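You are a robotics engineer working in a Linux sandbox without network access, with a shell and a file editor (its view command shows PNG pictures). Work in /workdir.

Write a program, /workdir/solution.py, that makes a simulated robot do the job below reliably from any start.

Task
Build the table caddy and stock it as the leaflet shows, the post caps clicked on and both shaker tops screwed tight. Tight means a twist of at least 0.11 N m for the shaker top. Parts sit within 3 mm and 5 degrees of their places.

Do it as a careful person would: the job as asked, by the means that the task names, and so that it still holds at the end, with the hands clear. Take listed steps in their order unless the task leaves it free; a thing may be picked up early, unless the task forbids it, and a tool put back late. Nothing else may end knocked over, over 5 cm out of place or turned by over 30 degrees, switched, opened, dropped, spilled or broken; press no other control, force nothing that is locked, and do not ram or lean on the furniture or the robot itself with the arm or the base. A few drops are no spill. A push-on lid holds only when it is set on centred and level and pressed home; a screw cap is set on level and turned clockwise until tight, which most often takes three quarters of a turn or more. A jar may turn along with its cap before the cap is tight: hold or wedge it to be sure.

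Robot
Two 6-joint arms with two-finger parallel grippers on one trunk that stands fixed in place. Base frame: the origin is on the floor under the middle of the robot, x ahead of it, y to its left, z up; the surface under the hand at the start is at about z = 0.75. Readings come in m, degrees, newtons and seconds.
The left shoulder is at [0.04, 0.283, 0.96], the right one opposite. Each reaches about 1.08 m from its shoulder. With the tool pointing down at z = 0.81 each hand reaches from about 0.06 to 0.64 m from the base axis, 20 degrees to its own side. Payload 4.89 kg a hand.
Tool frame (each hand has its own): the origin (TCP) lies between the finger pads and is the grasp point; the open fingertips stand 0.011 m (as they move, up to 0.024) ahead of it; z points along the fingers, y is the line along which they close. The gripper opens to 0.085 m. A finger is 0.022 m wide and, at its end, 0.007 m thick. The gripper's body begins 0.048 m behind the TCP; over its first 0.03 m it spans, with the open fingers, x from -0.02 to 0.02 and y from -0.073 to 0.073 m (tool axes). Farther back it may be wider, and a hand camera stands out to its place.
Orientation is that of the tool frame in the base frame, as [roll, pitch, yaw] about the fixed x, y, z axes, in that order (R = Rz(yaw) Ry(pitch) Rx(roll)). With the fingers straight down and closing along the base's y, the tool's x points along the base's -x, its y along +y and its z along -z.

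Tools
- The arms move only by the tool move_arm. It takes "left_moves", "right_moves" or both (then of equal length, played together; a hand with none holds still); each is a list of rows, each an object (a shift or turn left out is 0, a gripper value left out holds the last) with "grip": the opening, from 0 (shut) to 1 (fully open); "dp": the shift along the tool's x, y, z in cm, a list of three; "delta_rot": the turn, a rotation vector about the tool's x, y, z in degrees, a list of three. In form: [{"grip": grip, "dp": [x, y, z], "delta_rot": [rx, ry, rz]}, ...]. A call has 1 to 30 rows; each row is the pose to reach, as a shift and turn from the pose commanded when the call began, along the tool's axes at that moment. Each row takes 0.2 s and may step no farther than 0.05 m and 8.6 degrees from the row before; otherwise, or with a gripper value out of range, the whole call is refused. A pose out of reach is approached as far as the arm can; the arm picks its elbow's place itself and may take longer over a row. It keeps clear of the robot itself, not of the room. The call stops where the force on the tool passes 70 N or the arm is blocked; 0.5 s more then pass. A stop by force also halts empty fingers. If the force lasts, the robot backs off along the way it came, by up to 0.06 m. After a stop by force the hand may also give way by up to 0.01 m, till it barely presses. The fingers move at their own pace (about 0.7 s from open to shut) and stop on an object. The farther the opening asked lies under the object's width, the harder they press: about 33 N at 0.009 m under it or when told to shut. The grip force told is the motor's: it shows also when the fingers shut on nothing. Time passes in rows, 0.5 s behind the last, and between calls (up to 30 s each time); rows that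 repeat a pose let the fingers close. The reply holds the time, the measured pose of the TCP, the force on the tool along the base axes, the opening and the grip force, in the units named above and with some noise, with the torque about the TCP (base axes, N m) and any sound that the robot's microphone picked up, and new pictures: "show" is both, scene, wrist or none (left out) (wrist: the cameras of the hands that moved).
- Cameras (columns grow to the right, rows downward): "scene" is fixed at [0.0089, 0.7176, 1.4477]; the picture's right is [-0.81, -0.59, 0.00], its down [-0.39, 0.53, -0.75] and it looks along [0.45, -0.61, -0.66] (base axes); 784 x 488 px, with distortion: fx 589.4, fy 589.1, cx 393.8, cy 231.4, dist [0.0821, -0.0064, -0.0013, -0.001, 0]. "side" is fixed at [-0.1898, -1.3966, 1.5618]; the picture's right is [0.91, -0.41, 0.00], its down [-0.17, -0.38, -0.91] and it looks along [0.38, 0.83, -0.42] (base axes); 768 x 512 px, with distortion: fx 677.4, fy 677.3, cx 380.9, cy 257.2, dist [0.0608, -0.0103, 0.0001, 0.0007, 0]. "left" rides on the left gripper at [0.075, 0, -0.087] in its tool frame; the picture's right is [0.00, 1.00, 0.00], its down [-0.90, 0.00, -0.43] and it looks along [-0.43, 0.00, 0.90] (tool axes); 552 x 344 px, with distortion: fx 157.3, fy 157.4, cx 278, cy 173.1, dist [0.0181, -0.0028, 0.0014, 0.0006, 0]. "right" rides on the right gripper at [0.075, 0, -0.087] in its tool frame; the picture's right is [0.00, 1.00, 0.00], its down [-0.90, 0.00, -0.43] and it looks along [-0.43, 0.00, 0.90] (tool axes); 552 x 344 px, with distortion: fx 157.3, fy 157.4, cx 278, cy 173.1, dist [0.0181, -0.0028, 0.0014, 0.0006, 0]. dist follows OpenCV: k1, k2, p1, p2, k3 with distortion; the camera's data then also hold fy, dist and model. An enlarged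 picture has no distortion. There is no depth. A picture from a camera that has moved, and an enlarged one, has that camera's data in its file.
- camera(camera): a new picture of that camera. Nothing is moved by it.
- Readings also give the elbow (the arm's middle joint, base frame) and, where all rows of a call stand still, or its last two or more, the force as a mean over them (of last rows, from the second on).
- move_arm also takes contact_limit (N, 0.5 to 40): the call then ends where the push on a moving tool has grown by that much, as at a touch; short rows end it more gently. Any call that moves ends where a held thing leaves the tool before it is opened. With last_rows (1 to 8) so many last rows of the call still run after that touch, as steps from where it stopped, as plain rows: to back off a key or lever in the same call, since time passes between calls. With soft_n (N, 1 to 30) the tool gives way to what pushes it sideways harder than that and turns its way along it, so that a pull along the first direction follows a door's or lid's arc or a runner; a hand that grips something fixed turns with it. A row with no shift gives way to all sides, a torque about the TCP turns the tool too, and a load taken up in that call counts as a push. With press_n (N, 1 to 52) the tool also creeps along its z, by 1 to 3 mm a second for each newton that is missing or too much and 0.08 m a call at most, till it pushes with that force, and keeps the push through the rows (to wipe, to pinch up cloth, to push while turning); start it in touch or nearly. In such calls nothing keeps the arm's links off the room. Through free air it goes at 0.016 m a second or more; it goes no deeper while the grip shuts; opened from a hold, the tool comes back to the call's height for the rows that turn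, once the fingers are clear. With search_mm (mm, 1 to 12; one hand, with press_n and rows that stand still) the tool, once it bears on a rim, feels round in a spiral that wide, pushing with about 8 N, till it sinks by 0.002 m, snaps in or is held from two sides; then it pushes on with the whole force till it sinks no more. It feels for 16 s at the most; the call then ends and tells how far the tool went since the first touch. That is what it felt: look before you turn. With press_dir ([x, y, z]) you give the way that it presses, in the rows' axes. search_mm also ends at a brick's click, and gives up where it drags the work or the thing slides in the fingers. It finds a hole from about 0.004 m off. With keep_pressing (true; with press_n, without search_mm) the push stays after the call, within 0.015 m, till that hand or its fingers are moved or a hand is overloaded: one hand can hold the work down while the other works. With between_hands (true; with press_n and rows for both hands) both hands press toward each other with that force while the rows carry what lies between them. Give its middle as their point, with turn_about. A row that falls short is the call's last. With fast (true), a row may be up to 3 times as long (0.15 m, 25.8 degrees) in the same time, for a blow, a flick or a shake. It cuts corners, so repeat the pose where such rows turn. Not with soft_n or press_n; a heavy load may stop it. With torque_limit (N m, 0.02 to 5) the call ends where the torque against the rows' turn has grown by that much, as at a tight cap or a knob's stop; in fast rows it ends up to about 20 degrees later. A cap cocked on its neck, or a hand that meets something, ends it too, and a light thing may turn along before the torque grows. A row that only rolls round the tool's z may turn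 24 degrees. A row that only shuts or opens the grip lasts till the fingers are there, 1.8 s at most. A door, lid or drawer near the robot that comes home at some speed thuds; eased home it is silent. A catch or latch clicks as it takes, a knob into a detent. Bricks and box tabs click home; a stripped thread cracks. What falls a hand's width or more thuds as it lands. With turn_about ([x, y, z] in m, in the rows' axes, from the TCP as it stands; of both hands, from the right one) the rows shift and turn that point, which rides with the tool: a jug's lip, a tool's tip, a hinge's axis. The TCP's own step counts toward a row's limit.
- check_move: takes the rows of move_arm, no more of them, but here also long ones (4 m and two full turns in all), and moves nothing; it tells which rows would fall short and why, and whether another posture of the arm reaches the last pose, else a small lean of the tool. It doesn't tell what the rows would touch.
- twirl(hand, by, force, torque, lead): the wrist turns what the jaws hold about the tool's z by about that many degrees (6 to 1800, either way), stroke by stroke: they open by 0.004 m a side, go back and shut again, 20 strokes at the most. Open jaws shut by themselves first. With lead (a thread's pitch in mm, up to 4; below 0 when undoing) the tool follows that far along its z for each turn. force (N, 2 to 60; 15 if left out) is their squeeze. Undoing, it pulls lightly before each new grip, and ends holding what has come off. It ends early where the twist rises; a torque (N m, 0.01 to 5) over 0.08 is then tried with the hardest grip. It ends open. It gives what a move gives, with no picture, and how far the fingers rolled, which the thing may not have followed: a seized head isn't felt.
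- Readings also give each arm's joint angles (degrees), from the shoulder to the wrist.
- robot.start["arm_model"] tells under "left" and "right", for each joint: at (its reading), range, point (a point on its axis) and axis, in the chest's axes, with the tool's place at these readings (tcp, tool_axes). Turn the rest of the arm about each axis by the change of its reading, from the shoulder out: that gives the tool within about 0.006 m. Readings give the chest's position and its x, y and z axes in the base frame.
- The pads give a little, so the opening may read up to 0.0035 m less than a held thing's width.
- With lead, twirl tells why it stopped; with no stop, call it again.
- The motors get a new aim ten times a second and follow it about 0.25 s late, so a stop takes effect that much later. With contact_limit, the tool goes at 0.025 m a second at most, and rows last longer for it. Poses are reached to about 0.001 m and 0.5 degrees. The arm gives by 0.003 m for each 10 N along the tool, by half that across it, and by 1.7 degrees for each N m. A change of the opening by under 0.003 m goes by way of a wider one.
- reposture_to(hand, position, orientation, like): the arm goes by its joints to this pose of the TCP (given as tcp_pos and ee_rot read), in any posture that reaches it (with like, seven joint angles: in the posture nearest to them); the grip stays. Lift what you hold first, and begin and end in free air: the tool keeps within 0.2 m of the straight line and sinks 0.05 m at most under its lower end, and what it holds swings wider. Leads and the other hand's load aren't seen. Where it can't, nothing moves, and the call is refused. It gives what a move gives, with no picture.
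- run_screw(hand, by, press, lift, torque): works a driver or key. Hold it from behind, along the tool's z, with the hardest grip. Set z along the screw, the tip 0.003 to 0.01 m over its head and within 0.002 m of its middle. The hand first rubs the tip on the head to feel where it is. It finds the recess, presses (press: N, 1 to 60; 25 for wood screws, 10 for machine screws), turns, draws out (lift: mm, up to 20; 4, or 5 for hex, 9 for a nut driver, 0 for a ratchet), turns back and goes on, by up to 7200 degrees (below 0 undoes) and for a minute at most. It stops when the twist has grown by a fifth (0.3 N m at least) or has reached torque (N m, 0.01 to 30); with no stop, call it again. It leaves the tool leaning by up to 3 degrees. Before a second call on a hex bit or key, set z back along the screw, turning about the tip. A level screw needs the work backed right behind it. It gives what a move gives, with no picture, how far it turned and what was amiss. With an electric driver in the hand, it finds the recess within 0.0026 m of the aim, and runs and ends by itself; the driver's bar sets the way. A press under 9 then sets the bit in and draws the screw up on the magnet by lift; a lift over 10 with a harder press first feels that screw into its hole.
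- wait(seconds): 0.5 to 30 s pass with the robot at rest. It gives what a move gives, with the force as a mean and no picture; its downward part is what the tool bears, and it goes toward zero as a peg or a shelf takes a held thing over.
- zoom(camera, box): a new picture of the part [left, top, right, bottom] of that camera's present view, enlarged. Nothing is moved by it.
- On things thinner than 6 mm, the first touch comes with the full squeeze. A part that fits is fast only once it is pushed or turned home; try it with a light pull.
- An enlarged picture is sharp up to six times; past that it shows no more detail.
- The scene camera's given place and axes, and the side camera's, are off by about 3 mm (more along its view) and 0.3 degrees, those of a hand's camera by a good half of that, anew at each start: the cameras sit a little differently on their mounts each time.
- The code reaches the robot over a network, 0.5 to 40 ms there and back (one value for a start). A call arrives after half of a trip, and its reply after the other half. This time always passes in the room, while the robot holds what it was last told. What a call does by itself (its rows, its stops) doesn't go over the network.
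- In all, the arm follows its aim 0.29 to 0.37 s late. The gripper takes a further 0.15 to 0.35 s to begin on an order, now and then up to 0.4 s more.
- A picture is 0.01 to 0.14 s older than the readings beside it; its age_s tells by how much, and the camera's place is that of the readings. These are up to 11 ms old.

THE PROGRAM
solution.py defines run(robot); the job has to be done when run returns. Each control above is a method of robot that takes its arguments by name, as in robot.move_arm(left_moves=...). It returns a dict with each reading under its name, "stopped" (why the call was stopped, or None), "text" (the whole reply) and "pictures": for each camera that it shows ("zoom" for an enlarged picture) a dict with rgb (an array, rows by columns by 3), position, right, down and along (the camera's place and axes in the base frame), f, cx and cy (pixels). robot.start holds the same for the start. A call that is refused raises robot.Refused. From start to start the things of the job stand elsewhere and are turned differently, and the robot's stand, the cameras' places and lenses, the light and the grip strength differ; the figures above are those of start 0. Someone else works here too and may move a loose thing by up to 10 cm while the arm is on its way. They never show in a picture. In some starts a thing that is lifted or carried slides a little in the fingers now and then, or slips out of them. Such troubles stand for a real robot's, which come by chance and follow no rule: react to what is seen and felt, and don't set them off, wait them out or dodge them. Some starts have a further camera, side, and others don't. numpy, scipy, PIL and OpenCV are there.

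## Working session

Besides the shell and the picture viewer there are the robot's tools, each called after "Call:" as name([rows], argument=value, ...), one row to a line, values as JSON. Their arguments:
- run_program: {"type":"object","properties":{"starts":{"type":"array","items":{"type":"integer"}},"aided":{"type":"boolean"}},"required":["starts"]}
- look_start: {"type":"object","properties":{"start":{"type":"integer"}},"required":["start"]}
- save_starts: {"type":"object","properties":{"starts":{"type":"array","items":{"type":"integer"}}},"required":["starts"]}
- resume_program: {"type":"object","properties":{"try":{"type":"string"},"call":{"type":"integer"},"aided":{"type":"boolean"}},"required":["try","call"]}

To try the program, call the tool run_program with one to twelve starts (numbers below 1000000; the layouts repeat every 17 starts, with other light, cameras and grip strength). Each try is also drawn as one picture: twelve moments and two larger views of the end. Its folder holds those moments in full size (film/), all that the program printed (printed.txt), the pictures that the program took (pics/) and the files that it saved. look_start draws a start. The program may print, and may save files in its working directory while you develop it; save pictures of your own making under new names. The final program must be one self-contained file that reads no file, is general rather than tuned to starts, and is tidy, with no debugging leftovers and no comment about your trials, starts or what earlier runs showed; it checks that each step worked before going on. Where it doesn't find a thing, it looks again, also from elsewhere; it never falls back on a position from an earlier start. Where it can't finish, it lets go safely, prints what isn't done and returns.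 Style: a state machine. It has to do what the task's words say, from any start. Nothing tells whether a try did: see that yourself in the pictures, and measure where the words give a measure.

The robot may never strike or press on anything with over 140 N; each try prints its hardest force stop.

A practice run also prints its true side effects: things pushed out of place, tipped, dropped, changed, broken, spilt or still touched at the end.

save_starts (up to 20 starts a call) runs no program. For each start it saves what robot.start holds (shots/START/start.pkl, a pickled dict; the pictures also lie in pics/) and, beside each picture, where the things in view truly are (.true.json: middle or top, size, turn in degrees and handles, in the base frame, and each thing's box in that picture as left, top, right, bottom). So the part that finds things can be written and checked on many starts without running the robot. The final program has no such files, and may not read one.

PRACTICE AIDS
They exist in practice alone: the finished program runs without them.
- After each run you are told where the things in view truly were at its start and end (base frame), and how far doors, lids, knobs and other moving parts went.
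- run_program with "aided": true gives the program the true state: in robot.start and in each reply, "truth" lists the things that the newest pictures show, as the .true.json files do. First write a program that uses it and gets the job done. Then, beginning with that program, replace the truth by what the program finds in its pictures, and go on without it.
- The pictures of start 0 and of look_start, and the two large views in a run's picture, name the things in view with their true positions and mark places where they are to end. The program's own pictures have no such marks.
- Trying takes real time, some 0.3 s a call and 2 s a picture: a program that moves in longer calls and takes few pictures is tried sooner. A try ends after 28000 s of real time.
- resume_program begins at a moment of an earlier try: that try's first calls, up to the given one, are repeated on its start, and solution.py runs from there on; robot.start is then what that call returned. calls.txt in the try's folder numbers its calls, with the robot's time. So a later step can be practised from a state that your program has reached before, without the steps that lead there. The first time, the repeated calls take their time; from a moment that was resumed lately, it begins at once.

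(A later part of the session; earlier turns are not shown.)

```bash
cd /workdir; cat dev/src/50_arm.py dev/src/60_world.py dev/src/65_moves.py
```

```text
# ---------------------------------------------------------------------- arms

OPEN = 0.085
LIMB = 0.065


def fingertip(width):
    """How far the fingertips stand ahead of the TCP at this opening."""
    return np.sqrt(0.0575 ** 2 - (0.037 - (0.0854 - width) / 2) ** 2) - 0.033


@functools.cache
def finger_shape(opening):
    """The two fingers at an opening in whole millimetres."""
    shape, inner, tip = Shape(), opening / 2, fingertip(opening * MM) / MM
    for side in (-1, 1):
        for half, thick, near, far in [(11, 7.5, 0, 5), (11, 10.5, 5, 7.5), (11, 13.5, 7.5, 37), (14, 18, 37, 40.5), (15.5, 34, 40.5, 58)]:
            shape.block((-half, side * inner, tip - near), (half, side * (inner + thick), tip - far))
        shape.block((-19.5, side * (inner - 3), tip - 44), (19.5, side * (inner + 14), -50))
        shape.block((-11.5, side * inner, tip - 58), (11.5, side * min(inner + 44, 73), -55))
    return shape.finish()


def palm_shape():
    """The gripper's body, with the camera and its bracket."""
    shape = Shape(8)
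    for low, high in [((-20, -50, -48), (20, 50, -100)), ((-11.5, -73, -55), (11.5, 73, -95)), ((-57, -17, -85), (-31, 17, -125)),
                      ((62, -15, -85), (98, 15, -118)), ((30, -10, -100), (80, 10, -150))]:
        shape.block(low, high)
    shape.cylinder(39, -230, -88)
    return shape.finish()


PALM = palm_shape()


def hand(width):
    """The hand at an opening, as (shape, pose in the tool frame) pairs."""
    return [(finger_shape(int(round(width / MM))), np.eye(4)), (PALM, np.eye(4))]


class Arm:
    """One arm: its kinematics, and moves along paths given in the base frame."""

    LIMITS = np.array([(-120, 120), (-38, 100), (18, 156), (-50, 255), (28, 152), (-170, 170)])

    def __init__(self, link, name):
        self.link, self.name, self.side = link, name, 1 if name == "left" else -1
        model = link.readings["arm_model"][name]
        points, axis = np.array(model["point"]) + link.readings["chest position"], np.array(model["axis"][1])
        self.shoulder = points[0]
        self.upper, self.fore = (norm(np.cross(points[b] - points[a], axis)) for a, b in ((1, 3), (3, 4)))
        self.offset = (points[5] - points[0]) @ axis
        self.knuckle = norm((points[6] - points[5])[:2])
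        self.tool = points[5, 2] - link.readings[name + "_tcp_pos"][2]
        self.aim, self.doubt = self.tcp, 1.0
        self.rest = moved(DOWN, (0.42, 0.3 * self.side, 1.1))
        self.parking = moved(DOWN, (0.38, 0.55 * self.side, 1.1))
        self.camera = Camera()
        self.load = None

    def reading(self, what):
        return np.array(self.link.readings[f"{self.name}_{what}"], float)

    @property
    def tcp(self):
        return pose(Rotation.from_euler("xyz", self.reading("ee_rot"), degrees=True).as_matrix(), self.reading("tcp_pos"))

    @property
    def width(self):
        return float(self.reading("gripper_width"))

    @property
    def force(self):
        return self.reading("contact_force")

    @property
    def moment(self):
        return self.reading("moment")

    @property
    def parked(self):
        return norm((self.aim - self.parking)[:3, 3]) < 0.02

    def posture(self, T):
        """Joint angles (degrees) for tool poses, and the bends of the arm from shoulder to wrist."""
        z = T[..., :3, 2]
        wrist = T[..., :3, 3] - self.tool * z
        out = wrist - self.shoulder
        swivel = np.arctan2(out[..., 1], out[..., 0]) - np.arcsin(np.clip(self.offset / norm(out[..., :2]), -1, 1))
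        ahead = np.stack([np.cos(swivel), np.sin(swivel), 0 * swivel], -1)
        across = np.cross(Z, ahead)
        link = unit(np.cross(z, across))
        r, h = np.sum((out - self.knuckle * link) * ahead, -1), (out - self.knuckle * link)[..., 2]
        bend = np.arccos(np.clip((r * r + h * h - self.upper ** 2 - self.fore ** 2) / (2 * self.upper * self.fore), -1, 1))
        lean = np.arctan2(r, h) - np.arctan2(self.fore * np.sin(bend), self.upper + self.fore * np.cos(bend))
        pitch = lean + bend + np.arctan2(link[..., 2], np.sum(link * ahead, -1))
        splay = math.pi / 2 + self.side * np.arcsin(np.clip(np.sum(z * across, -1), -1, 1))
        back = -T[..., :3, 0]
        roll = self.side * np.arctan2(-np.sum(np.cross(link, back) * z, -1), np.sum(link * back, -1))
        elbow = self.shoulder + self.upper * (np.sin(lean)[..., None] * ahead + np.cos(lean)[..., None] * Z)
        inner = wrist - self.knuckle * link
        aside = self.offset * across
        chain = np.stack([self.shoulder + aside, elbow + aside, elbow, inner - aside, inner, wrist], -2)
        return np.degrees(np.stack([-self.side * swivel, lean, bend, pitch, splay, roll], -1)), chain

    def slack(self, T):
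        """Degrees to the nearest joint limit; below 0 where a pose is out of reach or near the trunk."""
        joints, chain = self.posture(T)
        slack = np.minimum(joints - self.LIMITS[:, 0], self.LIMITS[:, 1] - joints).min(-1)
        wrist = chain[..., 4:, :]
        return np.where(np.all(wrist[..., 0] > np.where(wrist[..., 2] < 1.1, 0.165, 0.11), -1), slack, -1)

    def limbs(self, T):
        """The centres of spheres of radius LIMB that cover the arm from shoulder to wrist."""
        chain, marks = self.posture(T)[1], np.r_[np.linspace(0, 1, 7), 1.5, np.linspace(2, 3, 7), 3.5, 4, 4.5, 5]
        first = np.minimum(marks.astype(int), 4)
        return chain[..., first, :] + (marks - first)[:, None] * (chain[..., first + 1, :] - chain[..., first, :])

    def body(self, width=None):
        """The hand and what it holds, as (shape, pose in the tool frame) pairs."""
        return hand(self.width if width is None else width) + ([(self.load.kind.shape, self.load.held)] if self.load else [])

    def arc(self, A, B):
        """Poses along the straight line from A to B, turning the way that the wrist allows."""
        ends = self.posture(np.stack([A, B]))[0][:, 5]
        tip = swing(A[:3, 2], B[:3, 2])
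        count = 1 + int(max(norm(B[:3, 3] - A[:3, 3]) / 0.015, abs(ends[1] - ends[0]) / 4, norm(tip) / 0.05))
        share = np.arange(1, count + 1)[:, None] / count
        path = pose(rotation(share * tip) @ A[:3, :3], A[:3, 3] + share * (B[:3, 3] - A[:3, 3]))
        roll = ends[0] + share[:, 0] * (ends[1] - ends[0])
        return path @ spin(Z, self.side * (self.posture(path)[0][:, 5] - roll))

    def _rows(self, path, step):
        """The poses of a path, respaced to rows of at most step metres and 8 degrees."""
        path = np.concatenate([[self.aim], path])
        cost = np.maximum(norm(np.diff(path[:, :3, 3], axis=0)) / step, angle_between(path[:-1], path[1:]) / 8)
        marks = np.concatenate([[0], np.cumsum(cost + 1e-9)])
        places = np.interp(np.linspace(0, marks[-1], 1 + math.ceil(marks[-1]))[1:], marks, np.arange(len(path)))
        starts = np.minimum(places.astype(int), len(path) - 2)
        return [blend(path[k], path[k + 1], place - k) for k, place in zip(starts, places)]

    def row(self, T):
        local = inv(self.aim) @ T
        return {"dp": list(local[:3, 3] * 100), "delta_rot": list(np.degrees(turn_between(np.eye(4), local)))}

    def play(self, poses, width=None, **options):
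        """One row for each pose.  Tells whether the move ran to its end."""
        while poses:
            count = max(1, np.argmax(np.append(angle_between(self.aim, np.array(poses[:30])) > 170, True)))
            part, poses, before = poses[:count], poses[count:], self.aim
            rows = [self.row(T) for T in part]
            if width is not None:
                rows[0]["grip"] = float(np.clip(width / OPEN, 0, 1))
            reply = self.link.call("move_arm", **{self.name + "_moves": rows}, **options)
            self.aim = part[-1]
            pressing = "press_n" in options
            short = not pressing and (norm((self.tcp - self.aim)[:3, 3]) > 0.012 or angle_between(self.tcp, self.aim) > 4)
            if reply["stopped"] or pressing or short:
                self.aim, self.doubt = self.tcp, 2.0
            elif norm(self.force) < 4:
                self._track(norm((self.aim - before)[:3, 3]) + MM * angle_between(self.aim, before))
            if self.load:
                self.load.pose = self.tcp @ self.load.held
            if reply["stopped"] or short:
                return False
        return True

    def _track(self, distance):
        """Rows count from the commanded pose, which no reading gives: keep it as a running mean of where the tool arrives."""
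        if distance > 0.3 * MM:
            self.doubt += 0.02 + (distance / 0.15) ** 2 + 4 * (norm((self.tcp - self.aim)[:3, 3]) > 1.8 * MM)
            self.doubt /= self.doubt + 1
            self.aim = blend(self.aim, self.tcp, self.doubt)

    def follow(self, *legs, width=None, step=0.045, rest=1, **options):
        """Move along the legs (poses, or stacks of poses), with a short pause between them."""
        poses, start = [], self.aim
        for leg in legs:
            poses += poses[-1:] + self._rows(np.reshape(leg, (-1, 4, 4)), step)
            self.aim = poses[-1]
        self.aim = start
        return self.play(poses + poses[-1:] * rest, width, **options)

    def grip(self, width):
        self.play([self.aim], width)
        return self.width


class Link:
    """The calls to the robot, with the newest readings and what was heard."""

    def __init__(self, robot):
        self.robot, self.readings, self.text = robot, dict(robot.start), ""

    def call(self, name, **arguments):
        reply = getattr(self.robot, name)(**arguments)
        self.readings.update(reply)
        self.text = reply["text"]
        return reply



# ------------------------------------------------------- the model of the table

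class Part:
    """A thing on the table: where it is believed to be, and, if it is in a hand, by what grasp."""

    def __init__(self, kind, T):
        self.kind, self.pose, self.grasp, self.placed, self.failures = kind, T, None, False, 0

    @property
    def held(self):
        return inv(self.grasp.tool)

    @property
    def middle(self):
        return at(self.pose, self.kind.shape.middle)

    @property
    def hull(self):
        return apply(self.pose, self.kind.shape.hull)

    def footprint(self, margin):
        """The cells of GRID that lie under the part, or within a margin of it."""
        mask = np.zeros(GRID.shape[:2], np.uint8)
        cv2.fillConvexPoly(mask, cv2.convexHull(np.column_stack(cells(self.hull)[::-1]).astype(np.int32)), 1)
        return cv2.distanceTransform(1 - mask, cv2.DIST_L2, 5) * CELL <= margin


class World:
    """The parts, the clutter around them and the two arms; it tells how much room a move has."""

    LAYERS = 84

    def __init__(self, arms):
        self.arms, self.parts, self.clutter = arms, [], None
        self.note_relief(np.zeros(GRID.shape[:2]))

    def other(self, arm):
        return self.arms[arm is self.arms[0]]

    def shapes(self, *ignore):
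        return [(part.kind.shape, part.pose) for part in self.parts if part not in ignore]

    def note_relief(self, heights=np.nan):
        """Whatever rises from the table is clutter, unless a known part accounts for it."""
        clutter = np.where(np.isnan(heights), 0 if self.clutter is None else self.clutter, heights)
        for part in self.parts:
            if part.kind is not MAT:
                clutter[part.footprint(0.02) & (clutter < part.hull[:, 2].max() - TABLE + 0.03)] = 0
        clutter = ndimage.grey_opening(np.where(clutter > 0.018, clutter, 0), 3)
        if not np.array_equal(clutter, self.clutter):
            leaflet = np.maximum.accumulate((clutter > 0.15) & (GRID[..., 0] > 0.62))
            filled = np.arange(self.LAYERS) * CELL < np.maximum(clutter, 0.25 * leaflet)[..., None]
            filled[0, 0, 0] = True
            self.clutter, self.room = clutter, (ndimage.distance_transform_edt(~filled) * CELL - CELL / 2).astype(np.float32)

    def free_spots(self, part):
        """Level places with room all round for the part, those that suit both arms first."""
        radius = part.kind.shape.reach
        free, levels = self.room[..., 0] > radius + 0.03, np.zeros(GRID.shape[:2])
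        for thing in self.parts:
            if thing.kind is MAT:
                inside = cv2.distanceTransform(thing.footprint(0).astype(np.uint8), cv2.DIST_L2, 5) * CELL > radius
                free &= inside | ~thing.footprint(radius + 0.008)
                levels[inside] = MAT.shape.high[2]
            elif thing is not part:
                free &= ~thing.footprint(radius + 0.025)
        spots = (GRID + levels[..., None] * Z)[::8, ::8][free[::8, ::8]]
        spots = spots[(np.abs(spots[:, 0] - 0.46) < 0.19) & (np.abs(spots[:, 1]) < 0.42)]
        return spots[np.argsort(norm(spots - (0.44, 0, TABLE)))]

    def room_at(self, points):
        """The distance of points from the table and the clutter."""
        above = points[..., 2] - TABLE
        layer = np.clip(np.round(above / CELL).astype(int), 0, self.LAYERS - 1)
        return np.minimum(above, self.room[(*cells(points), layer)] + np.maximum(above - self.LAYERS * CELL, 0))

    def gap(self, body, poses, ignore=(), limit=0.03):
        """For each tool pose, the least gap between the body and the things on the table, up to a limit."""
        gaps = np.full(len(poses), limit)
        for shape, offset in body:
            placed = poses @ offset
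            gaps = np.minimum(gaps, self.room_at(apply(placed, np.vstack([shape.probes[::5], shape.hull]))).min(-1))
            for obstacle, T in self.shapes(*ignore):
                gaps = np.minimum(gaps, obstacle.gap(shape, inv(T) @ placed, limit))
        return gaps

    def elbow_room(self, arm, body, poses, other_pose=None, limit=0.04):
        """For each tool pose, the least gap to the other arm, and from this arm's limbs to the clutter."""
        other = self.other(arm)
        there = other.aim if other_pose is None else other_pose
        mine, theirs = arm.limbs(poses), other.limbs(there)
        gaps = np.minimum(norm(mine[:, :, None] - theirs).min((1, 2)) - 2 * LIMB, self.room_at(mine).min(1) - LIMB)
        for shape, offset in body:
            gaps = np.minimum(gaps, shape.nearest(apply(inv(poses @ offset), theirs), LIMB + limit) - LIMB)
        for obstacle, T in other.body():
            gaps = np.minimum(gaps, obstacle.nearest((mine - (there @ T)[:3, 3]) @ (there @ T)[:3, :3], LIMB + limit) - LIMB)
            for shape, offset in body:
                gaps = np.minimum(gaps, obstacle.gap(shape, inv(there @ T) @ poses @ offset, limit))
        return gaps

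    def route(self, arm, goal, width=None):
        """Legs that take the arm to the goal: up, across clear of everything, and down.  None if there is no way."""
        start, body, loads = arm.aim, arm.body(max(arm.width, width or 0)), [a.load for a in self.arms]
        ends = np.minimum(self.gap(body, np.stack([start, goal]), loads), self.elbow_room(arm, body, np.stack([start, goal])))
        if ends[1] < 3 * MM:
            return None
        for margin, detour in itertools.product((0.028, 0.012), (False, True)):
            for height in [0, *np.arange(0.88, 1.2, 0.04)]:
                up, over = (moved(T, Z * max(height - T[2, 3], 0)) for T in (start, goal))
                vias = [pose(arm.rest[:3, :3], [*arm.rest[:2, 3], max(up[2, 3], over[2, 3])])] * detour
                across = [arm.arc(A, B) for A, B in itertools.pairwise([up, *vias, over])]
                legs = [(arm.arc(start, up), min(ends[0], margin) - 2 * MM), (np.concatenate(across), margin),
                        (arm.arc(over, goal), min(ends[1], margin) - 2 * MM)]
                if (all(arm.slack(leg).min() > min(0, arm.slack(start)) - 0.01 for leg, _ in legs)
                        and all(self.gap(body, leg, loads).min() > least for leg, least in legs)
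                        and all(self.elbow_room(arm, body, leg).min() > least for leg, least in legs)):
                    return [legs[0][0]] * int(up[2, 3] > start[2, 3]) + across + [legs[2][0]] * int(over[2, 3] > goal[2, 3])
        return None


# ------------------------------------------------------------ moving and looking

def bearings(elevations, every=30):
    """Unit vectors all round, at the given elevations (degrees)."""
    return np.array([at(spin(Z, azimuth) @ spin(Y, -elevation), X) for elevation in elevations for azimuth in range(0, 360, every)])


OVERHEAD, ASLANT = bearings((78, 64)), bearings((55, 42), 15)


class Body:
    """The robot's two arms and cameras, moved with regard to the model of the table."""

    def __init__(self, robot):
        self.link = Link(robot)
        self.arms = self.left, self.right = Arm(self.link, "left"), Arm(self.link, "right")
        self.world = World(self.arms)

    def travel(self, arm, goal, width=None, rest=1):
        """Take the arm to a pose through free air; the other arm makes way if it must."""
        for _ in range(3):
            legs, other = self.world.route(arm, goal, width), self.world.other(arm)
            if legs is None and not other.load and not other.parked:
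                self.park(other)
            elif legs is None:
                break
            elif arm.follow(*legs, width=width, rest=rest):
                return
        raise Trouble(f"the {arm.name} arm found no way")

    def park(self, arm):
        if not arm.parked:
            legs = self.world.route(arm, arm.parking)
            if legs is None or not arm.follow(*legs, rest=0):
                raise Trouble(f"the {arm.name} arm cannot get out of the way")

    def zoom(self, arm, box):
        picture = self.link.call("zoom", camera=arm.name, box=[float(edge) for edge in box])["pictures"]["zoom"]
        other = self.world.other(arm)
        screens = [(hand(arm.width)[0][0], arm.tcp), *((shape, other.tcp @ T) for shape, T in hand(other.width))]
        return View(picture, arm.camera, arm.tcp, screens)

    def peek(self, arm, point, radius):
        """An enlarged picture of a ball about a point, from where the hand is."""
        local = at(inv(arm.tcp @ CAMERA), point)
        ray = local[:2] / local[2]
        half = FRAME / 2 / np.clip(FRAME[1] / 2 * local[2] / (FOCAL * radius * math.hypot(1, ray[1])), 1, 6)
        centre = np.clip(FOCAL * ray * (1 + 0.018 * ray @ ray) + FRAME / 2 + (2, 1), half, FRAME - half)
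        return self.zoom(arm, [*(centre - half), *(centre + half)])

    def stations(self, arm, point, radius, directions, distances, leans=(0, 25)):
        """Reachable tool poses from which the camera has the ball about a point in the free part of its picture."""
        directions, distances = np.asarray(directions), np.asarray(distances, float)
        eyes = (point + distances[:, None, None] * directions).reshape(-1, 1, 1, 3)
        tips = unit(np.cross(-Z, point - eyes)) * np.radians(leans)[:, None, None]
        R = rotation(tips.reshape(-1, 3)).reshape(len(eyes), -1, 1, 3, 3) @ (spin(Z, np.arange(0, 360, 15)) @ DOWN)[:, :3, :3]
        sight = ((point - eyes)[..., None, :] @ R)[..., 0, :]
        ahead, aside = (np.degrees(np.arctan2(sight[..., k], sight[..., 2])) for k in (0, 1))
        spread = np.degrees(np.arctan(radius / sight[..., 2]))
        poses = pose(R, eyes - R @ CAMERA[:3, 3])[(np.abs(ahead + 3) < np.maximum(24 - spread, 6)) & (np.abs(aside) < 60 - spread)]
        return poses[arm.slack(poses) > 4]

    def effort(self, arm, poses):
        """About how many rows it takes to get to each pose."""
        roll = np.abs(arm.posture(poses)[0][..., 5] - arm.posture(arm.aim)[0][5])
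        lean = np.degrees(norm(swing(arm.aim[:3, 2], poses[..., :3, 2])))
        return np.maximum(norm(poses[..., :3, 3] - arm.aim[:3, 3]) / 0.045, (roll + lean) / 8) + 40 / np.clip(arm.slack(poses), 2, 20)

    def has_room(self, arm, T, margin=0.029):
        """Whether the arm can stand at a pose, given that the other arm makes way if it is free to."""
        other, body = self.world.other(arm), arm.body()
        return (self.world.gap(body, T[None], [a.load for a in self.arms])[0] > margin
                and self.world.elbow_room(arm, body, T[None], None if other.load else other.parking)[0] > margin)

    def in_sight(self, eye, points, ignore=()):
        """The share of the points that nothing hides from the eye."""
        rays = points[:, None] + np.linspace(0.12, 1, 25)[:, None] * (eye - points)[:, None]
        hidden = self.world.room_at(rays).min(1) < 0
        for shape, T in self.world.shapes(*ignore):
            if norm(at(T, shape.middle) - rays).min() < shape.reach + 0.01:
                hidden |= shape.hides(at(inv(T), eye), apply(inv(T), points))
        for arm in self.arms:
            if norm(at(arm.aim, CAMERA[:3, 3]) - eye) > 0.01 and arm.load:
                for shape, T in hand(arm.width):
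                    hidden |= shape.hides(at(inv(arm.aim @ T), eye), apply(inv(arm.aim @ T), points))
        return 1 - hidden.mean()

    def go_to_see(self, arm, points, directions, distances, ignore=(), radius=None):
        """Bring the camera to the handiest place from which the points are in plain sight."""
        middle = (points.min(0) + points.max(0)) / 2
        poses = self.stations(arm, middle, radius or norm(points - middle).max(), directions, distances)
        best, tried = (0, None), []
        for T in poses[np.argsort(self.effort(arm, poses) + 0.1 * (180 - tilt(poses)))]:
            eye = at(T, CAMERA[:3, 3])
            if all(norm(eye - other) > MM for other in tried) and self.has_room(arm, T):
                tried.append(eye)
                best = max(best, (self.in_sight(eye, points, ignore), T), key=lambda entry: entry[0])
                if best[0] > 0.9 or len(tried) > 30:
                    break
        if best[1] is None:
            raise Trouble(f"the {arm.name} camera cannot get a view")
        self.travel(arm, best[1], rest=2)

    def posts(self, arm, base):
        """Close pictures of those posts of the base that the camera has in its field."""
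        points = apply(base.pose, np.array([(a * POST[0], b * POST[1], 60) for a, b in CORNERS]) * MM)
        local = apply(inv(arm.tcp @ CAMERA), points)
        inside = np.all(np.abs(local[:, :2]) * FOCAL < local[:, 2:] * (FRAME / 2 - 10), 1)
        return [self.peek(arm, point, 0.03) for point in points[inside]]

    def calibrate(self, base):
        """Find how both cameras sit on their mounts, and the base's exact place, from widely differing views of its posts."""
        views = []
        for arm in self.arms[::-1]:
            poses = self.stations(arm, at(base.pose, 0.07 * Z), 0.03, bearings((60,)), (0.23, 0.27), (0, 30))
            poses = poses[arm.slack(poses) > 8]
            looks = np.hstack([5 * at(poses, CAMERA[:3, 3]), poses[:, :3, 0], poses[:, :3, 2]])
            novelty, taken = 9 - 0.01 * self.effort(arm, poses), 0
            while taken < 4 and novelty.max() > 0:
                k = novelty.argmax()
                novelty[k] = 0
                if self.has_room(arm, poses[k]):
                    self.travel(arm, poses[k], rest=2)
                    views += self.posts(arm, base)
                    novelty, taken = np.minimum(novelty, norm(looks - looks[k])), taken + 1
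        result = fit(BASE.shape, base.pose, views, freedom((3, 3, 0.3), (0.01, 0.01, 2)), self.world.shapes(base),
                     (20, 14, 10, 6, 4, 3, 3), [arm.camera for arm in self.arms])
        base.pose = result.pose
        return result.support
```

```bash
cd /workdir; cat dev/src/70_grasp.py dev/src/75_hands.py; for f in xd x5 x6 x13 x15 off pics; do echo "#### $f"; cat dev/$f.py; done; cat tmp/t8.py
```

```text
# --------------------------------------------------------------------- grasps

Grasp = collections.namedtuple("Grasp", "tool width poise")
Plan = collections.namedtuple("Plan", "cost arm grasp tool opening")


def pinch(point, width, bite, lean=0, poise=np.eye(4)):
    """A grasp from above that closes along a part's y, its fingertips reaching past a point by bite (all in mm).

    The hand leans towards the part's x by so many degrees.  Poise is the part's pose, relative to
    its seat, at which it is let go."""
    tool = shift(*np.array(point) * MM) @ spin(Y, lean) @ DOWN @ shift(z=bite * MM - fingertip(width * MM))
    return Grasp(tool, width * MM, poise)


def both_ways(grasps):
    return [grasp._replace(tool=grasp.tool @ spin(Z, turn)) for grasp in grasps for turn in (0, 180)]


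def corner_pinch(kind, tip, rise, depth, lean=13):
    """The handle leaves the fingers only an upper corner of a pack, which is tipped outwards to offer more of it."""
    length, width, height = (kind.shape.high - kind.shape.low) / MM
    poise = shift(x=0.5 * MM, z=rise * MM) @ turned(np.eye(4), np.radians(tip) * Y, length / 2 * MM * X)
    grasp = pinch((49.3, 0, height + rise - depth), width, 0, lean)
    return Grasp(inv(poise) @ grasp.tool @ shift(x=-0.011), grasp.width, poise)


POT_PINCHES = both_ways([pinch((x, 0, SHOULDER), 40.8, 7.3, lean) for x, lean in ((0, 0), (3, 0), (4, 10))])
SETTING_GRASPS = {
    LONG: both_ways([pinch((x, 0, 55), 5, 24) for x in (0, 74, 84)]),
    END: both_ways([pinch((x, 0, 55), 5, 24) for x in (0, 25)]),
    HANDLE: [pinch((0, 0, 150), 5, 44)],
    DIVIDER: both_ways([pinch((x, 0, 55), 5, bite, lean) for x, bite, lean in ((25, 22, 20), (28, 13, 0))]),
    CAP: [pinch((0, 0, 14.5), 24, bite, lean) for bite, lean in ((11, 0), (8, 0), (7, 20), (7, -20))],
    TOP: [pinch((0, 0, 16.3), 35, 10)],
    WAD: both_ways([corner_pinch(WAD, 2.5, 1.5, 20), corner_pinch(WAD, 2.8, 6, 20)]),
    CARTON: both_ways([corner_pinch(CARTON, 4.2, 13.5, 10), corner_pinch(CARTON, 4.5, 17, 11)]),
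    **dict.fromkeys(POTS, POT_PINCHES)}


def turns(kind):
    """The turns about its upright axis that leave a part as it was."""
    return spin(Z, np.arange(0, 360, 15 if kind in LIDS else 90 if kind in POTS else 180))


# ------------------------------------------------------------ taking and setting

class Hands(Body):
    """Taking hold of parts and setting them down."""

    def sweep_gap(self, body, tools, way, lengths, ignore=()):
        """For each tool pose, the least gap on a straight way that starts there."""
        poses = np.stack([moved(tools, way * length) for length in lengths], 1)
        return self.world.gap(body, poses.reshape(-1, 4, 4), ignore, 0.006).reshape(len(tools), -1).min(1)

    def stand_off(self, body, T, way, margin, ignore=(), least=0.0):
        """The first pose on a straight way from T where the body has the margin all round."""
        poses = moved(T, way * np.arange(least, 0.24, 0.006)[:, None])
        return poses[np.argmax(np.append(self.world.gap(body, poses[:-1], ignore, margin) >= margin, True))]

    def takings(self, arm, part, grasp):
        """The ways, as plans, in which the arm can take the part with this grasp."""
        tools = part.pose @ turns(part.kind) @ grasp.tool
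        tools = tools[np.min([arm.slack(T) for T in (tools, tools @ shift(z=-0.08), moved(tools, 0.08 * Z))], 0) > 2]
        if len(tools):
            tools = tools[self.sweep_gap(hand(grasp.width), tools, Z, (0, 0.02, 0.045), [part]) > 0.8 * MM]
        if len(tools):
            other = self.world.other(arm).parking
            tools = tools[np.min([self.world.elbow_room(arm, hand(OPEN), T, other) for T in (tools, tools @ shift(z=-0.08))], 0) > 0.02]
        plans = []
        for play in (0.014, 0.007):
            if len(tools) and not plans:
                gaps = self.sweep_gap(hand(grasp.width + play), tools, -tools[:, :3, 2], np.arange(0, 0.1, 0.012))
                costs = 0.05 * self.effort(arm, tools) + 0.006 / np.maximum(gaps, MM)
                plans = [Plan(cost, arm, grasp, tool, grasp.width + play) for cost, tool, gap in zip(costs, tools, gaps) if gap > 1.5 * MM]
        return plans

    def settings(self, arm, part, grasp, seat):
        """The tool poses, and their costs, with which the arm can set the part on its seat with this grasp."""
        tools = seat @ turns(part.kind) @ grasp.poise @ grasp.tool
        tools = tools[np.minimum(arm.slack(tools), arm.slack(moved(tools, 0.12 * Z))) > 2]
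        if not len(tools):
            return tools, np.zeros(0)
        gaps = self.sweep_gap(hand(grasp.width + 0.004), tools, Z, np.arange(0, 0.1, 0.016), [part])
        costs = 0.006 / np.maximum(gaps, MM) + 6 / np.minimum(arm.slack(tools), 20)
        return tools[gaps > 0.6 * MM], costs[gaps > 0.6 * MM]

    def plan(self, part, seat, arms):
        """The best way to take a part so that it can be set on its seat; None if there is none."""
        plans = []
        for (rank, grasp), (order, arm) in itertools.product(enumerate(SETTING_GRASPS[part.kind]), enumerate(arms)):
            handicap = 1.5 * (rank // 2) + 2 * order
            if not plans or handicap + 2.3 < min(plan.cost for plan in plans):
                costs = self.settings(arm, part, grasp, seat)[1]
                plans += [plan._replace(cost=plan.cost + costs.min() + handicap) for plan in self.takings(arm, part, grasp)] if len(costs) else []
        return min(plans, key=lambda plan: plan.cost, default=None)

    def ease(self, arm, goal, limit, step=0.004, **options):
        """Move straight to a pose, stopping at a touch.  Tells whether it got there untouched."""
        return arm.follow(goal, step=step, rest=0, contact_limit=limit, **options)
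#### xd
import pickle, time, glob, io
np.set_printoptions(precision=2,suppress=True,linewidth=200)
def desc(T): return '(%.1f %.1f %.1f) yaw %.2f tilt %.2f'%(*(T[:3,3]*1000),heading(T),tilt(T))
def upright(x,y,z,yaw): return shift(x,y,z)@spin(Z,yaw)
def rel(A,B):
    D=inv(A)@B; return 'd=(%.2f %.2f %.2f) r=(%.2f %.2f %.2f)'%(*(D[:3,3]*1e3),*np.degrees(turn_between(np.eye(4),D)))
def fm(a): return 'F=%s M=%s w=%.1f'%(a.reading('contact_force'),a.reading('moment'),a.width*1e3)
def said(L): return ' | '.join(s for s in L.text.split('\n') if not s.startswith(('left_','right_','clock','chest','left joints','right joints')))[:300]
_call=Link.call
def call(self,name,**k):
    self.n=getattr(self,'n',0)+1
    return _call(self,name,**k)
Link.call=call
STATIC={k:v for k,v in globals().items() if isinstance(v,(Kind,Shape))}
STATIC.update({k+'.shape':v.shape for k,v in list(STATIC.items()) if isinstance(v,Kind)})
CLASSES={k:v for k,v in globals().items() if isinstance(v,type) and v.__module__==Kind.__module__}
def ckpt(name,job,**S):
    L=job.link; L.call('wait',seconds=.5); print('CHECKPOINT',name,L.n); L.readings.pop('pictures',None); L.readings.pop('truth',None)
    ids={id(v):k for k,v in {**STATIC,**CLASSES}.items()}; ids[id(L.robot)]='robot'; ids[id(job.world.room)]='room'
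    class P(pickle.Pickler):
        def persistent_id(self,o): return ids.get(id(o))
    with open('ck_%s.pkl'%name,'wb') as f: P(f).dump((job,S))
def restore(robot,name):
    class U(pickle.Unpickler):
        def persistent_load(self,k): return {'robot':robot,'room':None,**STATIC,**CLASSES,**globals()}[k]
    job,S=U(open(name if '/' in name else sorted(glob.glob('/workdir/runs/*/ck_%s.pkl'%name))[-1],'rb')).load()
    job.world.set_clutter(job.world.clutter)
    for a in job.arms: a.doubt=9.
    return job,S
def settle(a,T,n=3,tol=.15*MM):
    for _ in range(n):
        e=(T-a.tcp)[:3,3]
        if norm(e)<tol: break
        a.play([moved(a.aim,e*min(1,.9*MM/norm(e)))])
def best(b,a,Ts):
    Ts=np.array([T for T in Ts if a.slack(T)>0]); return Ts[np.argmin(b.effort(a,Ts))]
_play=Arm.play
def play(self,poses,width=None,**o):
    want=poses[-1]; ok=_play(self,poses,width,**o); L=self.link
    with open('log.txt','a') as f: print(getattr(L,'n',0),'%.1f'%L.readings['clock'],self.name[0],len(poses),'' if width is None else 'w%.0f'%(width*1e3),{k:(round(v,2) if isinstance(v,float) else v) for k,v in o.items()} or '',ok,(self.tcp[:3,3]*1e3).round(1),'err',((self.tcp-want)[:3,3]*1e3).round(1),np.degrees(turn_between(want,self.tcp)).round(1),fm(self),said(L)[:100],file=f)
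    return ok
Arm.play=play
#### x5
def study(b,a,p):
    W=b.world; V=[]; k=p.kind; rad=max(.04,k.shape.reach*(.75 if k in BOARDS else 1)+.01)
    for i in range(2):
        D=OVERHEAD
        if k in BOARDS: D=[d for d in bearings((62,),15) if (1-2*i)*d@p.pose[:3,1]>.35]
        elif V: D=D[D@unit(V[0].eye-p.middle)<.92]
        b.go_to_see(a,apply(p.pose,k.inside[:8])*[1,1,0]+apply(p.pose,k.shape.hull)[:,2].max()*Z,D,(.26,.33),[p],rad); V.append(b.peek(a,p.middle,rad))
    if k in BOARDS: T=p.pose; free=freedom((2,1,.3),(2,.02,.7),T)
    else: T=search(k,p.middle,V,.9)[1]; free=freedom(3,3)
    if k is TOP and tilt(T)>90: T=moved(T@spin(X,180),-Z*.0135)
    f=fit(k.shape,T,V,free,W.shapes(p),(10,6,4,3,2)); print(' study',k.name,rel(p.pose,f.pose),'%.2f'%f.support,desc(f.pose)); p.pose=f.pose; return V
def take(b,p,S,arms):
    W=b.world; V=study(b,arms[0],p); pl=b.plan(p,S,arms); a=pl.arm; G=pl.tool
    b.travel(a,b.stand_off(hand(pl.opening),G,-G[:3,2],.014,least=.05),width=pl.opening)
    ok=b.ease(a,G,4); a.follow(G,rest=0) ; print(' down',ok,rel(G,a.tcp),fm(a)); pre=a.tcp; a.grip(0); print(' shut',rel(G,a.tcp),fm(a))
    H=inv(a.tcp)@p.pose; N=inv(G)@p.pose; mid=p.kind.shape.middle
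    p.held=moved(N,(at(H,mid)-at(N,mid))*[1,0,1]); a.load=p
    a.follow(b.stand_off(a.body(),a.aim,Z,.012,[p]),step=.012); b.link.call('wait',seconds=1.5); print(' up',fm(a)); return a,pl.grasp
def over(b,a,p,g,S):
    T,c=b.settings(a,p,g,S); T=T[np.argmin(c+.03*b.effort(a,T))]; Q=T@inv(g.tool); 
    G=min((Q@t@inv(p.held) for t in turns(p.kind)),key=lambda G:angle_between(G,T))
    if p.kind in LIDS: G=moved(T,Q[:3,3]-(T@p.held)[:3,3])
    b.travel(a,b.stand_off(a.body(),G,Z,.01,[p])); return G
def letgo(b,a,p,g,S):
    a.grip(g.width+.004); a.load=None; p.pose=S; p.placed=True; print(' open',fm(a))
    a.follow(b.stand_off(a.body(),a.aim,Z,.015),step=.015)
def check(b,a,p,base):
    V=[]
    for i in range(2):
        b.go_to_see(a,apply(base.pose,[(0,0,.19)]),[d for d in bearings((60,)) if (1-2*i)*d[1]>.2],(.2,.26),radius=.05); V+=b.posts(a,base)
        V.append(b.peek(a,p.middle,p.kind.shape.reach+.01))
    f=fit(BASE.shape,base.pose,V,freedom((2,2,.05),(.01,.01,1)),b.world.shapes(base),(12,8,5,3,3)); D=f.pose@inv(base.pose); print(' base',rel(base.pose,f.pose),'%.2f'%f.support); base.pose=f.pose
    for q in b.world.parts:
        if q.placed: q.pose=D@q.pose
    f=fit(p.kind.shape,p.pose,V,freedom(2,2),b.world.shapes(p),(14,10,6,4,3)); print(' CHECK',p.kind.name,rel(p.pose,f.pose),'%.2f'%f.support); return f.pose
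def first(robot):
    b=Hands(robot); l,r=b.arms; W=b.world; L=b.link
    K=dict(base=BASE,mat=MAT,carton=CARTON,wad=WAD,chilli=CHILLI,picks=PICKS,salt=SALT,pepper=PEPPER,top=TOP,cap=CAP,rack=EMPTY_RACK)
    W.parts=[Part(K[n],T) for n,T in pickle.load(open('/workdir/tmp/found0.pkl','rb'))]
    base,rack=W.parts[:2]; base.pose=upright(.48,.1239,.75,-90.4); rack.pose=upright(.4306,.397,.75,-4.47)
    W.parts+=[Part(k,rack.pose@shift(x*MM,y*MM,.008)) for k,x,y in RACK]
    H=np.zeros(GRID.shape[:2]); H[GRID[...,0]>.68]=.24; W.set_clutter(H)
    print('cal',b.calibrate(base),desc(base.pose),L.readings['clock']); return b
#### x6
def strain(a,p):
    F,M=a.reading('contact_force'),a.reading('moment'); foot=p.pose[:3,3]
    n=p.pose[:3,1]; arm_=(a.tcp[:3,3]-foot)*Z
    return np.array([F[2],(M+np.cross(arm_,F))@n,F@p.pose[:3,0],F@n])
def thread(b,a,p,G,level,log):
    b.ease(a,moved(G,Z*(level+2*MM)),4); a.play([a.aim]*3); s0=strain(a,p); h=2.; off=np.zeros(2); n=0
    for k in range(40):
        h-=1.1; Q=moved(G,Z*(level+h*MM)+p.pose[:3,:2]@off*MM); a.play([Q]*3); s=strain(a,p)-s0
        log.append('%.1f[%.1f %.1f|%.1f %.2f]'%((a.tcp-G)[2,3]*1e3-level*1e3,*(p.pose[:3,:2].T@(a.tcp-G)[:3,3]*1e3),s[0],s[1]))
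        if s[0]>2.5 or abs(s[1])>.13:
            n+=1; h=min(h+2.6,1.6); off=0.35*math.sqrt(n)*np.array([math.cos(2.4*n),math.sin(2.4*n)]); log[-1]+='!'
        elif h<-3: return Q,n
    return None,n
def run(robot):
    b=first(robot); l,r=b.arms; W=b.world; L=b.link; base=W.parts[0]; rng=np.random.default_rng(1)
    for st in STEPS[:4]:
      for k,S0 in st:
        S=base.pose@S0; p=[p for p in W.parts if p.kind is k and not p.placed][0]; print(k.name,L.readings['clock'])
        a,g=take(b,p,S,[l]); G=over(b,a,p,g,S); levels={HANDLE:[27.5],DIVIDER:[55,27.5]}.get(k,[55])
        for i in range(4):
            bias=np.r_[rng.normal(0,.5,2),0]*MM*(i<3); Q=moved(G,p.pose[:3,:3]@bias)
            for lv in levels:
                log=[]; R,n=thread(b,a,p,Q,lv*MM,log); print('  bias',bias[:2]*1e3,lv,n,' '.join(log[-9:]))
            if i<3: a.follow(moved(G,Z*(levels[0]+5)*MM))
        ok=b.ease(a,moved(G,-Z*1.5*MM),6); print(' ins',ok,rel(G,a.tcp),fm(a))
        letgo(b,a,p,g,S); check(b,a,p,base)
    ckpt('boards',b)
#### x13
def potyaw(b,a,pot,base,p):
    V=[b.peek(a,at(pot.pose,Z*.06),.04)]; P=pose(base.pose[:3,:3],p.pose[:3,3]*[1,1,0]+[0,0,.768]); best=max((fit(SALT.shape,P@spin(Z,y),V,freedom((.5,.5,.5),(.01,.01,5)),[s for s in b.world.shapes(pot)],(8,5,3)) for y in range(-32,12,8)),key=lambda f:f.support)
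    f=max((fit(TOP.shape,moved(p.pose,Z*z*MM),V,freedom((2,.2,2),(.2,1,.2),a.tcp),(),(12,8,5,3,3)) for z in (-3,0,3)),key=lambda f:f.support); p.pose=f.pose; p.held=inv(a.tcp)@p.pose
    print('   pot',desc(inv(base.pose)@best.pose)[:30],'%.2f'%best.support,'top',desc(inv(base.pose)@f.pose)[:20],'%.2f'%f.support)
def run(robot):
    b,S=restore(robot,'top'); a,p,g,pot,G=[S[k] for k in 'a p g pot G'.split()]; L=b.link; base=b.world.parts[0]
    a.follow(moved(G,Z*.024)); a.follow(moved(G,Z*.018))
    ok=b.ease(a,moved(G,-Z*MM),3,step=.0015); print(' touch',ok,rel(G,a.tcp),fm(a),said(L)[:30])
    a.play([a.aim]*8,press_n=4); print(' press',rel(G,a.tcp),fm(a),said(L)[:80]); potyaw(b,a,pot,base,p)
    for i in range(15):
        H=pose(G[:3,:3],G[:3,3]*[1,1,0]+at(p.pose@g.tool,(0,0,0))*Z); A=moved(H,-Z*MM*(2 if i==0 else 5 if i<9 else 7)); st=6 if i<10 else 3
        a.follow(A,rest=1); F=a.force[2]
        ok=a.play([moved(A,-Z*y/60*.42*MM)@spin(Z,y) for y in list(range(st,61,st))+[60,60]],torque_limit=.16); print(' turn',i,ok,'%.1f'%F,rel(G,a.tcp)[:-1],fm(a),said(L)[:30])
        a.follow(pose(a.aim[:3,:3],H[:3,3]-.4*MM*Z)); potyaw(b,a,pot,base,p)
        if not ok: break
        a.grip(g.width+.007); H=pose(G[:3,:3],G[:3,3]*[1,1,0]+at(p.pose@g.tool,(0,0,0))*Z); a.follow(H); a.grip(0); p.held=inv(a.tcp)@p.pose
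    ckpt('turned',b,**S)
#### x15
def potyaw(b,a,pot,base,p):
    V=[b.peek(a,at(pot.pose,Z*.06),.04)]; P=pose(base.pose[:3,:3],p.pose[:3,3]*[1,1,0]+[0,0,.768]); best=max((fit(SALT.shape,P@spin(Z,y),V,freedom((.5,.5,.5),(.01,.01,5)),[s for s in b.world.shapes(pot)],(8,5,3)) for y in range(-32,12,8)),key=lambda f:f.support)
    f=max((fit(TOP.shape,moved(p.pose,Z*z*MM),V,freedom((2,.2,2),(.2,1,.2),a.tcp),(),(12,8,5,3,3)) for z in (-3,0,3)),key=lambda f:f.support); p.pose=f.pose; p.held=inv(a.tcp)@p.pose
    print('   pot',desc(inv(base.pose)@best.pose)[:30],'%.2f'%best.support,'top',desc(inv(base.pose)@f.pose)[:20],'%.2f'%f.support)
def inhand(b,a,p,tag=''):
    v=b.peek(a,p.middle,p.kind.shape.reach+.006); T=a.tcp@p.held
    f=fit(p.kind.shape,T,[v],freedom((2,.2,2),(.2,3,.2),a.tcp),(),(16,10,6,4,3)); print(' inhand',tag,rel(a.tcp@shift(*at(p.held,p.kind.shape.middle)),a.tcp@shift(*at(inv(a.tcp)@f.pose,p.kind.shape.middle))),'ang %.1f'%angle_between(T,f.pose),'%.2f'%f.support)
    p.held=inv(a.tcp)@f.pose; p.pose=f.pose
def run(robot):
    b,S=restore(robot,'packs'); L=b.link; W=b.world; base=W.parts[0]; l,r=b.arms
    for k,S0 in STEPS[7]:
        S=base.pose@S0; p=[p for p in W.parts if p.kind is k and not p.placed][0]; print(k.name,L.readings['clock'])
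        a,g=take(b,p,S,[r,l]); inhand(b,a,p); G=over(b,a,p,g,S); inhand(b,a,p); G=over(b,a,p,g,S)
        ok=b.ease(a,G,3); print(' touch',ok,rel(G,a.tcp),fm(a))
        if (a.tcp-G)[2,3]>.005: return
        letgo(b,a,p,g,S); p.pose=check(b,a,p,base); print(' in base',desc(inv(base.pose)@p.pose))
#### off
import sys; sys.path.insert(0,'/workdir/dev')
def offline(*tails):
    src=open('/workdir/dev/sol.py').read()+''.join(open(f'/workdir/dev/{a}.py').read()+'\n' for a in ('xd',)+tails)
    import types; m=types.ModuleType('<run_path>'); sys.modules['<run_path>']=m; exec(compile(src,'sol','exec'),m.__dict__); return m
#### pics
import sys,glob; sys.path.insert(0,'/workdir/dev')
from mont import *
run=sorted(glob.glob('/workdir/runs/%s*'%sys.argv[1]))[0]; F=sorted(glob.glob(run+'/pics/*.png'),key=lambda f:int(f.split('/')[-1].split('_')[0]))
sel=sys.argv[2]
F=eval('F['+sel+']') if ':' in sel else [f for n in eval('['+sel+']') for f in F if int(f.split('/')[-1].split('_')[0])==n]
print([f.split('/')[-1] for f in F])
mont([np.array(Image.open(f).convert('RGB')) for f in F],int(sys.argv[3]),'/workdir/tmp/a.png',float(sys.argv[4]) if len(sys.argv)>4 else 1,0.8)
import sys; sys.path.insert(0,'/workdir/dev')
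from dv import *
from PIL import Image
KIT=((BASE,1,2),(FULL_RACK,1,3),(MAT,1,1),(CARTON,1,3),(WAD,1,3),(CHILLI,1,2),(PICKS,1,3),(SALT,1,3),(PEPPER,1,6),(TOP,2,7),(CAP,4,8))
for s in eval(sys.argv[1]):
    V,truth,C,f=calibrated(s); TP=truth_poses(truth); SV=[v for v in V if v.tag=='survey']; t0=time.time(); out='%d(%d)'%(s,s%17)
    H=relief([SV[:8],SV[8:]]); W=World([None,None])
    for k,cnt,tries in KIT:
        res=detect(k,SV,H,[(p.kind.shape,p.pose) for p in W.parts if p.kind not in FLAT],tries)
        out+=' |%s '%k.name[:4]+' '.join('%.2f'%r[0] for r in res[max(0,cnt-2):cnt+1])+('' if len(res)>=cnt else ' FEW')
        for sc,T in res[:cnt]:
            if k is FULL_RACK:
                T=fit(k.shape,T,facing(SV,T[:3,3],6),freedom((4,4,.3),(.01,.01,2)),(),(6,4,3,2)).pose
                W.parts+=[Part(EMPTY_RACK,T)]+[Part(q,T@shift(x*MM,y*MM,.008)) for q,x,y in RACK]
            else: W.parts.append(Part(k,T))
    for nn,T,ok in TP:
        e=min([norm(at(T,SHAPES[nn].middle)-p.middle) for p in W.parts if p.kind is KINDS[nn]]+[1])*1e3
        if e>7: out+=' ERR %s %.0f'%(nn,e)
    W.note_relief(H); print(out,'%.0fs'%(time.time()-t0),flush=True)
    names={v:k for k,v in globals().items() if isinstance(v,Kind) and k.isupper()}
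    pickle.dump(([(names[p.kind],p.pose) for p in W.parts],H),open(f'tmp/world{s%17}.pkl','wb'))
    im,px=ortho(SV,px=.004,reg=((.16,1.),(-.72,.76))); c=W.clutter[::-1,::-1][:im.shape[0],:im.shape[1]]; im=im[:c.shape[0],:c.shape[1]].copy()
    im[c>0]=(.4*im[c>0]+.6*cv2.applyColorMap(np.clip(c*1100,0,255).astype(np.uint8),cv2.COLORMAP_JET)[...,::-1][c>0]).astype(np.uint8)
    for p in W.parts: cv2.polylines(im,[cv2.convexHull(np.array([px(q) for q in p.hull],np.int32))],True,(255,0,255),1)
    Image.fromarray(im).save(f'tmp/cl{s%17}.png')
```

```bash
cd /workdir; ls runs | head -80; ls runs/001*/pics | head -40; cat dev/dv.py dev/mont.py
```

```text
002_start0
003_start0
004_start0
005_start0
006_start0
007_start0
007_start11
007_start12
007_start13
007_start14
007_start16
007_start2
007_start3
007_start5
007_start6
008_start0
009_start0
010_start0
011_start0
012_start0
013_start0
014_start18
014_start19
014_start20
014_start21
014_start22
014_start23
014_start24
014_start25
014_start26
014_start27
014_start28
014_start29
015_start30
015_start31
015_start32
015_start33
016_start0
017_start0
018_start0
019_start0
020_start0
021_start0
022_start0
023_start0
024_start0
025_start0
026_start0
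027_start0
028_start0
029_start0
030_start0
031_start0
032_start0
033_start0
import sys,pickle,json,time
sys.path.insert(0,'/workdir/dev')
from sol import *
from mont import mont
np.set_printoptions(precision=2,suppress=True,linewidth=200)
def overlay(view,items,k=1,gamma=0.75,others=()):
    im=cv2.resize((255*(view.rgb/255.)**gamma).astype(np.uint8),None,fx=k,fy=k,interpolation=cv2.INTER_CUBIC)
    for shape,T in items:
        e=view.edges(shape,T,2,[o for o in others if o[1] is not T])
        if e:
            for uv in view.project(e.points): cv2.circle(im,tuple(int(a) for a in((uv+.5)*k-.5)*16),int(8*k+4),(255,0,255),-1,cv2.LINE_AA,4)
    return im
def upright(x,y,z,yaw): return shift(x,y,z)@spin(Z,yaw)
def desc(T): return '(%.1f %.1f %.1f) yaw %.2f tilt %.2f'%(*(T[:3,3]*1000),heading(T),tilt(T))
def dimfit(make,d0,sig,groups,reaches=(12,8,5,3,3,2)):
    """groups: list of [T, views, free]"""
    d=np.array(d0,float); sig=np.array(sig,float); n=len(d); G=len(groups); st=np.zeros(n+6*G)
    for reach in reaches:
        sh=make(*d); alts=[]
        for k in range(n):
            for e in (1e-3,-1e-3):
                a=make(*(d+e*np.eye(n)[k]))
                if len(a.core)==len(sh.core): break
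            alts.append((a,e))
        rows=[];F=[]
        for gi,(T,views,free) in enumerate(groups):
            for v in views:
                e=v.edges(sh,T,reach)
                if not e: continue
                g=v.gradients(e,at(T,sh.middle))[0]; eye=at(inv(T),v.eye)
                J=np.zeros((len(g),len(st))); J[:,n+6*gi:n+6*gi+6]=g@free
                for k,(a,eps) in enumerate(alts):
                    if len(a.core)==len(sh.core): J[:,k]=((apply(T,a.contour(eye)[0][e.index])-e.points)*g[:,:3]).sum(1)/eps*sig[k]
                rows.append(J);F.append(e)
        J=np.vstack(rows); off=np.vstack([e.offsets for e in F]); w=np.vstack([e.strengths for e in F]); s=np.zeros(len(st))
        for b in np.geomspace(reach/2,max(0.7,reach/5),8):
            q=w*np.exp(-.5*((off-(J@s)[:,None])/b)**2); t=q.sum(1); ww=t/(t+.2)/b**2
            H=J.T@(J*ww[:,None])+np.eye(len(st)); s=np.linalg.solve(H,J.T@(ww*(q*off).sum(1)/(t+1e-9))-st)
        st+=s; d=d+s[:n]*sig
        for gi,g in enumerate(groups):
            m=g[2]@s[n+6*gi:n+6*gi+6]; g[0]=moved(turned(g[0],m[3:],at(g[0],sh.middle)),m[:3])
    print('dims',d,'+-',np.sqrt(np.diag(np.linalg.inv(H)))[:n]*sig,'support %.2f'%np.minimum(t,1).mean(),[desc(g[0]) for g in groups])
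    return make(*d)
import glob
DATA={int(d.split('start')[-1]):d for d in sorted(glob.glob('/workdir/runs/01[345]_start*'))}
def load(s):
    S=pickle.load(open(DATA[s]+'/shots.pkl','rb')); truth=pickle.load(open(DATA[s]+'/truth.pkl','rb')); return S,truth
def views(S,C=None):
    C=C or {'left':Camera(),'right':Camera()}; V=[]
    for p in S:
        T=p['tcp'] if not isinstance(p['tcp'],tuple) else pose(p['tcp'][1],p['tcp'][0])
        v=View(p,C[p['hand']],T); v.tag=p['tag']; v.hand=p['hand']; v.tcp=T; V.append(v)
    return V,C
SHAPES={n:k.shape for n,k in dict(base=BASE,mat=MAT,handle=HANDLE,divider=DIVIDER,cap=CAP,top=TOP,salt=SALT,pepper=PEPPER,chilli=CHILLI,picks=PICKS,wad=WAD,carton=CARTON,**{'long board':LONG,'end board':END}).items()}
KINDS={n:[k for k in globals().values() if isinstance(k,Kind) and k.shape is s][0] for n,s in SHAPES.items()}
def calibrated(s):
    S,truth=load(s); V,C=views(S)
    b=truth[0]; T=upright(*b['centre'][:2],.75,b['yaw'])
    f=fit(SHAPES['base'],T,[v for v in V if v.tag=='base'],freedom((1,1,.2),(0.01,0.01,2)),reaches=(16,10,6,4,3,2),cameras=list(C.values()))
    for h in C: C[h].cast=np.median(np.concatenate([v.hues[::4,150:400:4,:2].reshape(-1,2) for v in V if v.tag=='survey' and v.hand==h]),0)
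    return V,truth,C,f
NAMES={'caddy base':'base','handle board':'handle','long board':'long board','end board':'end board','cross divider':'divider','salt pot':'salt','pepper pot':'pepper','chilli pot':'chilli','toothpick pot':'picks','sugar sachet carton':'carton','cream napkin wad':'wad','post cap':'cap'}
def truth_poses(truth):
    out=[]
    for t in truth:
        n=NAMES[t['name']]; sh=SHAPES[n]; T=upright(*t['centre'],t['yaw']+(180 if n=='wad' else 0))@shift(z=-sh.middle[2])
        out.append((n,T,abs(t['tilt']-(90 if n=='wad' else 0))<4))
    return out
def ortho(SV,h=.77,reg=((.15,.95),(-.7,.78)),px=.0017):
    xs,ys=np.arange(*reg[0],px)[::-1],np.arange(*reg[1],px)[::-1]; G=np.stack([*np.meshgrid(xs,ys,indexing='ij'),np.full((len(xs),len(ys)),h)],-1)
    best=np.argmin([abs(ys-v.eye[1]) for v in SV],0); im=np.zeros(G.shape,np.uint8)
    for k,v in enumerate(SV): im[:,best==k]=cv2.remap(v.rgb,v.project(G).astype(np.float32),None,cv2.INTER_LINEAR)[:,best==k]
    return (255*(im/255.)**.8).astype(np.uint8),lambda P:(int((ys[0]-P[1])/px),int((xs[0]-P[0])/px))
import sys,pickle,numpy as np,cv2
from PIL import Image
def mont(ims,cols,out,scale=1,gamma=1):
    h=max(i.shape[0] for i in ims); w=max(i.shape[1] for i in ims)
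    o=np.zeros((h*-(-len(ims)//cols),w*cols,3),np.uint8)
    for k,i in enumerate(ims):
        o[k//cols*h:k//cols*h+i.shape[0],k%cols*w:k%cols*w+i.shape[1]]=i
    if gamma!=1: o=(255*(o/255.)**gamma).astype(np.uint8)
    if scale!=1: o=cv2.resize(o,None,fx=scale,fy=scale,interpolation=cv2.INTER_AREA if scale<1 else cv2.INTER_CUBIC)
    Image.fromarray(o).save(out)
if __name__=='__main__':
    S=pickle.load(open(sys.argv[1],'rb')); idx=eval(sys.argv[2])
    mont([S[i]['rgb'] for i in idx],int(sys.argv[3]),'/workdir/tmp/a.png',float(sys.argv[4]) if len(sys.argv)>4 else 1,float(sys.argv[5]) if len(sys.argv)>5 else 1)ls: cannot access 'runs/001*/pics': No such file or directory
```

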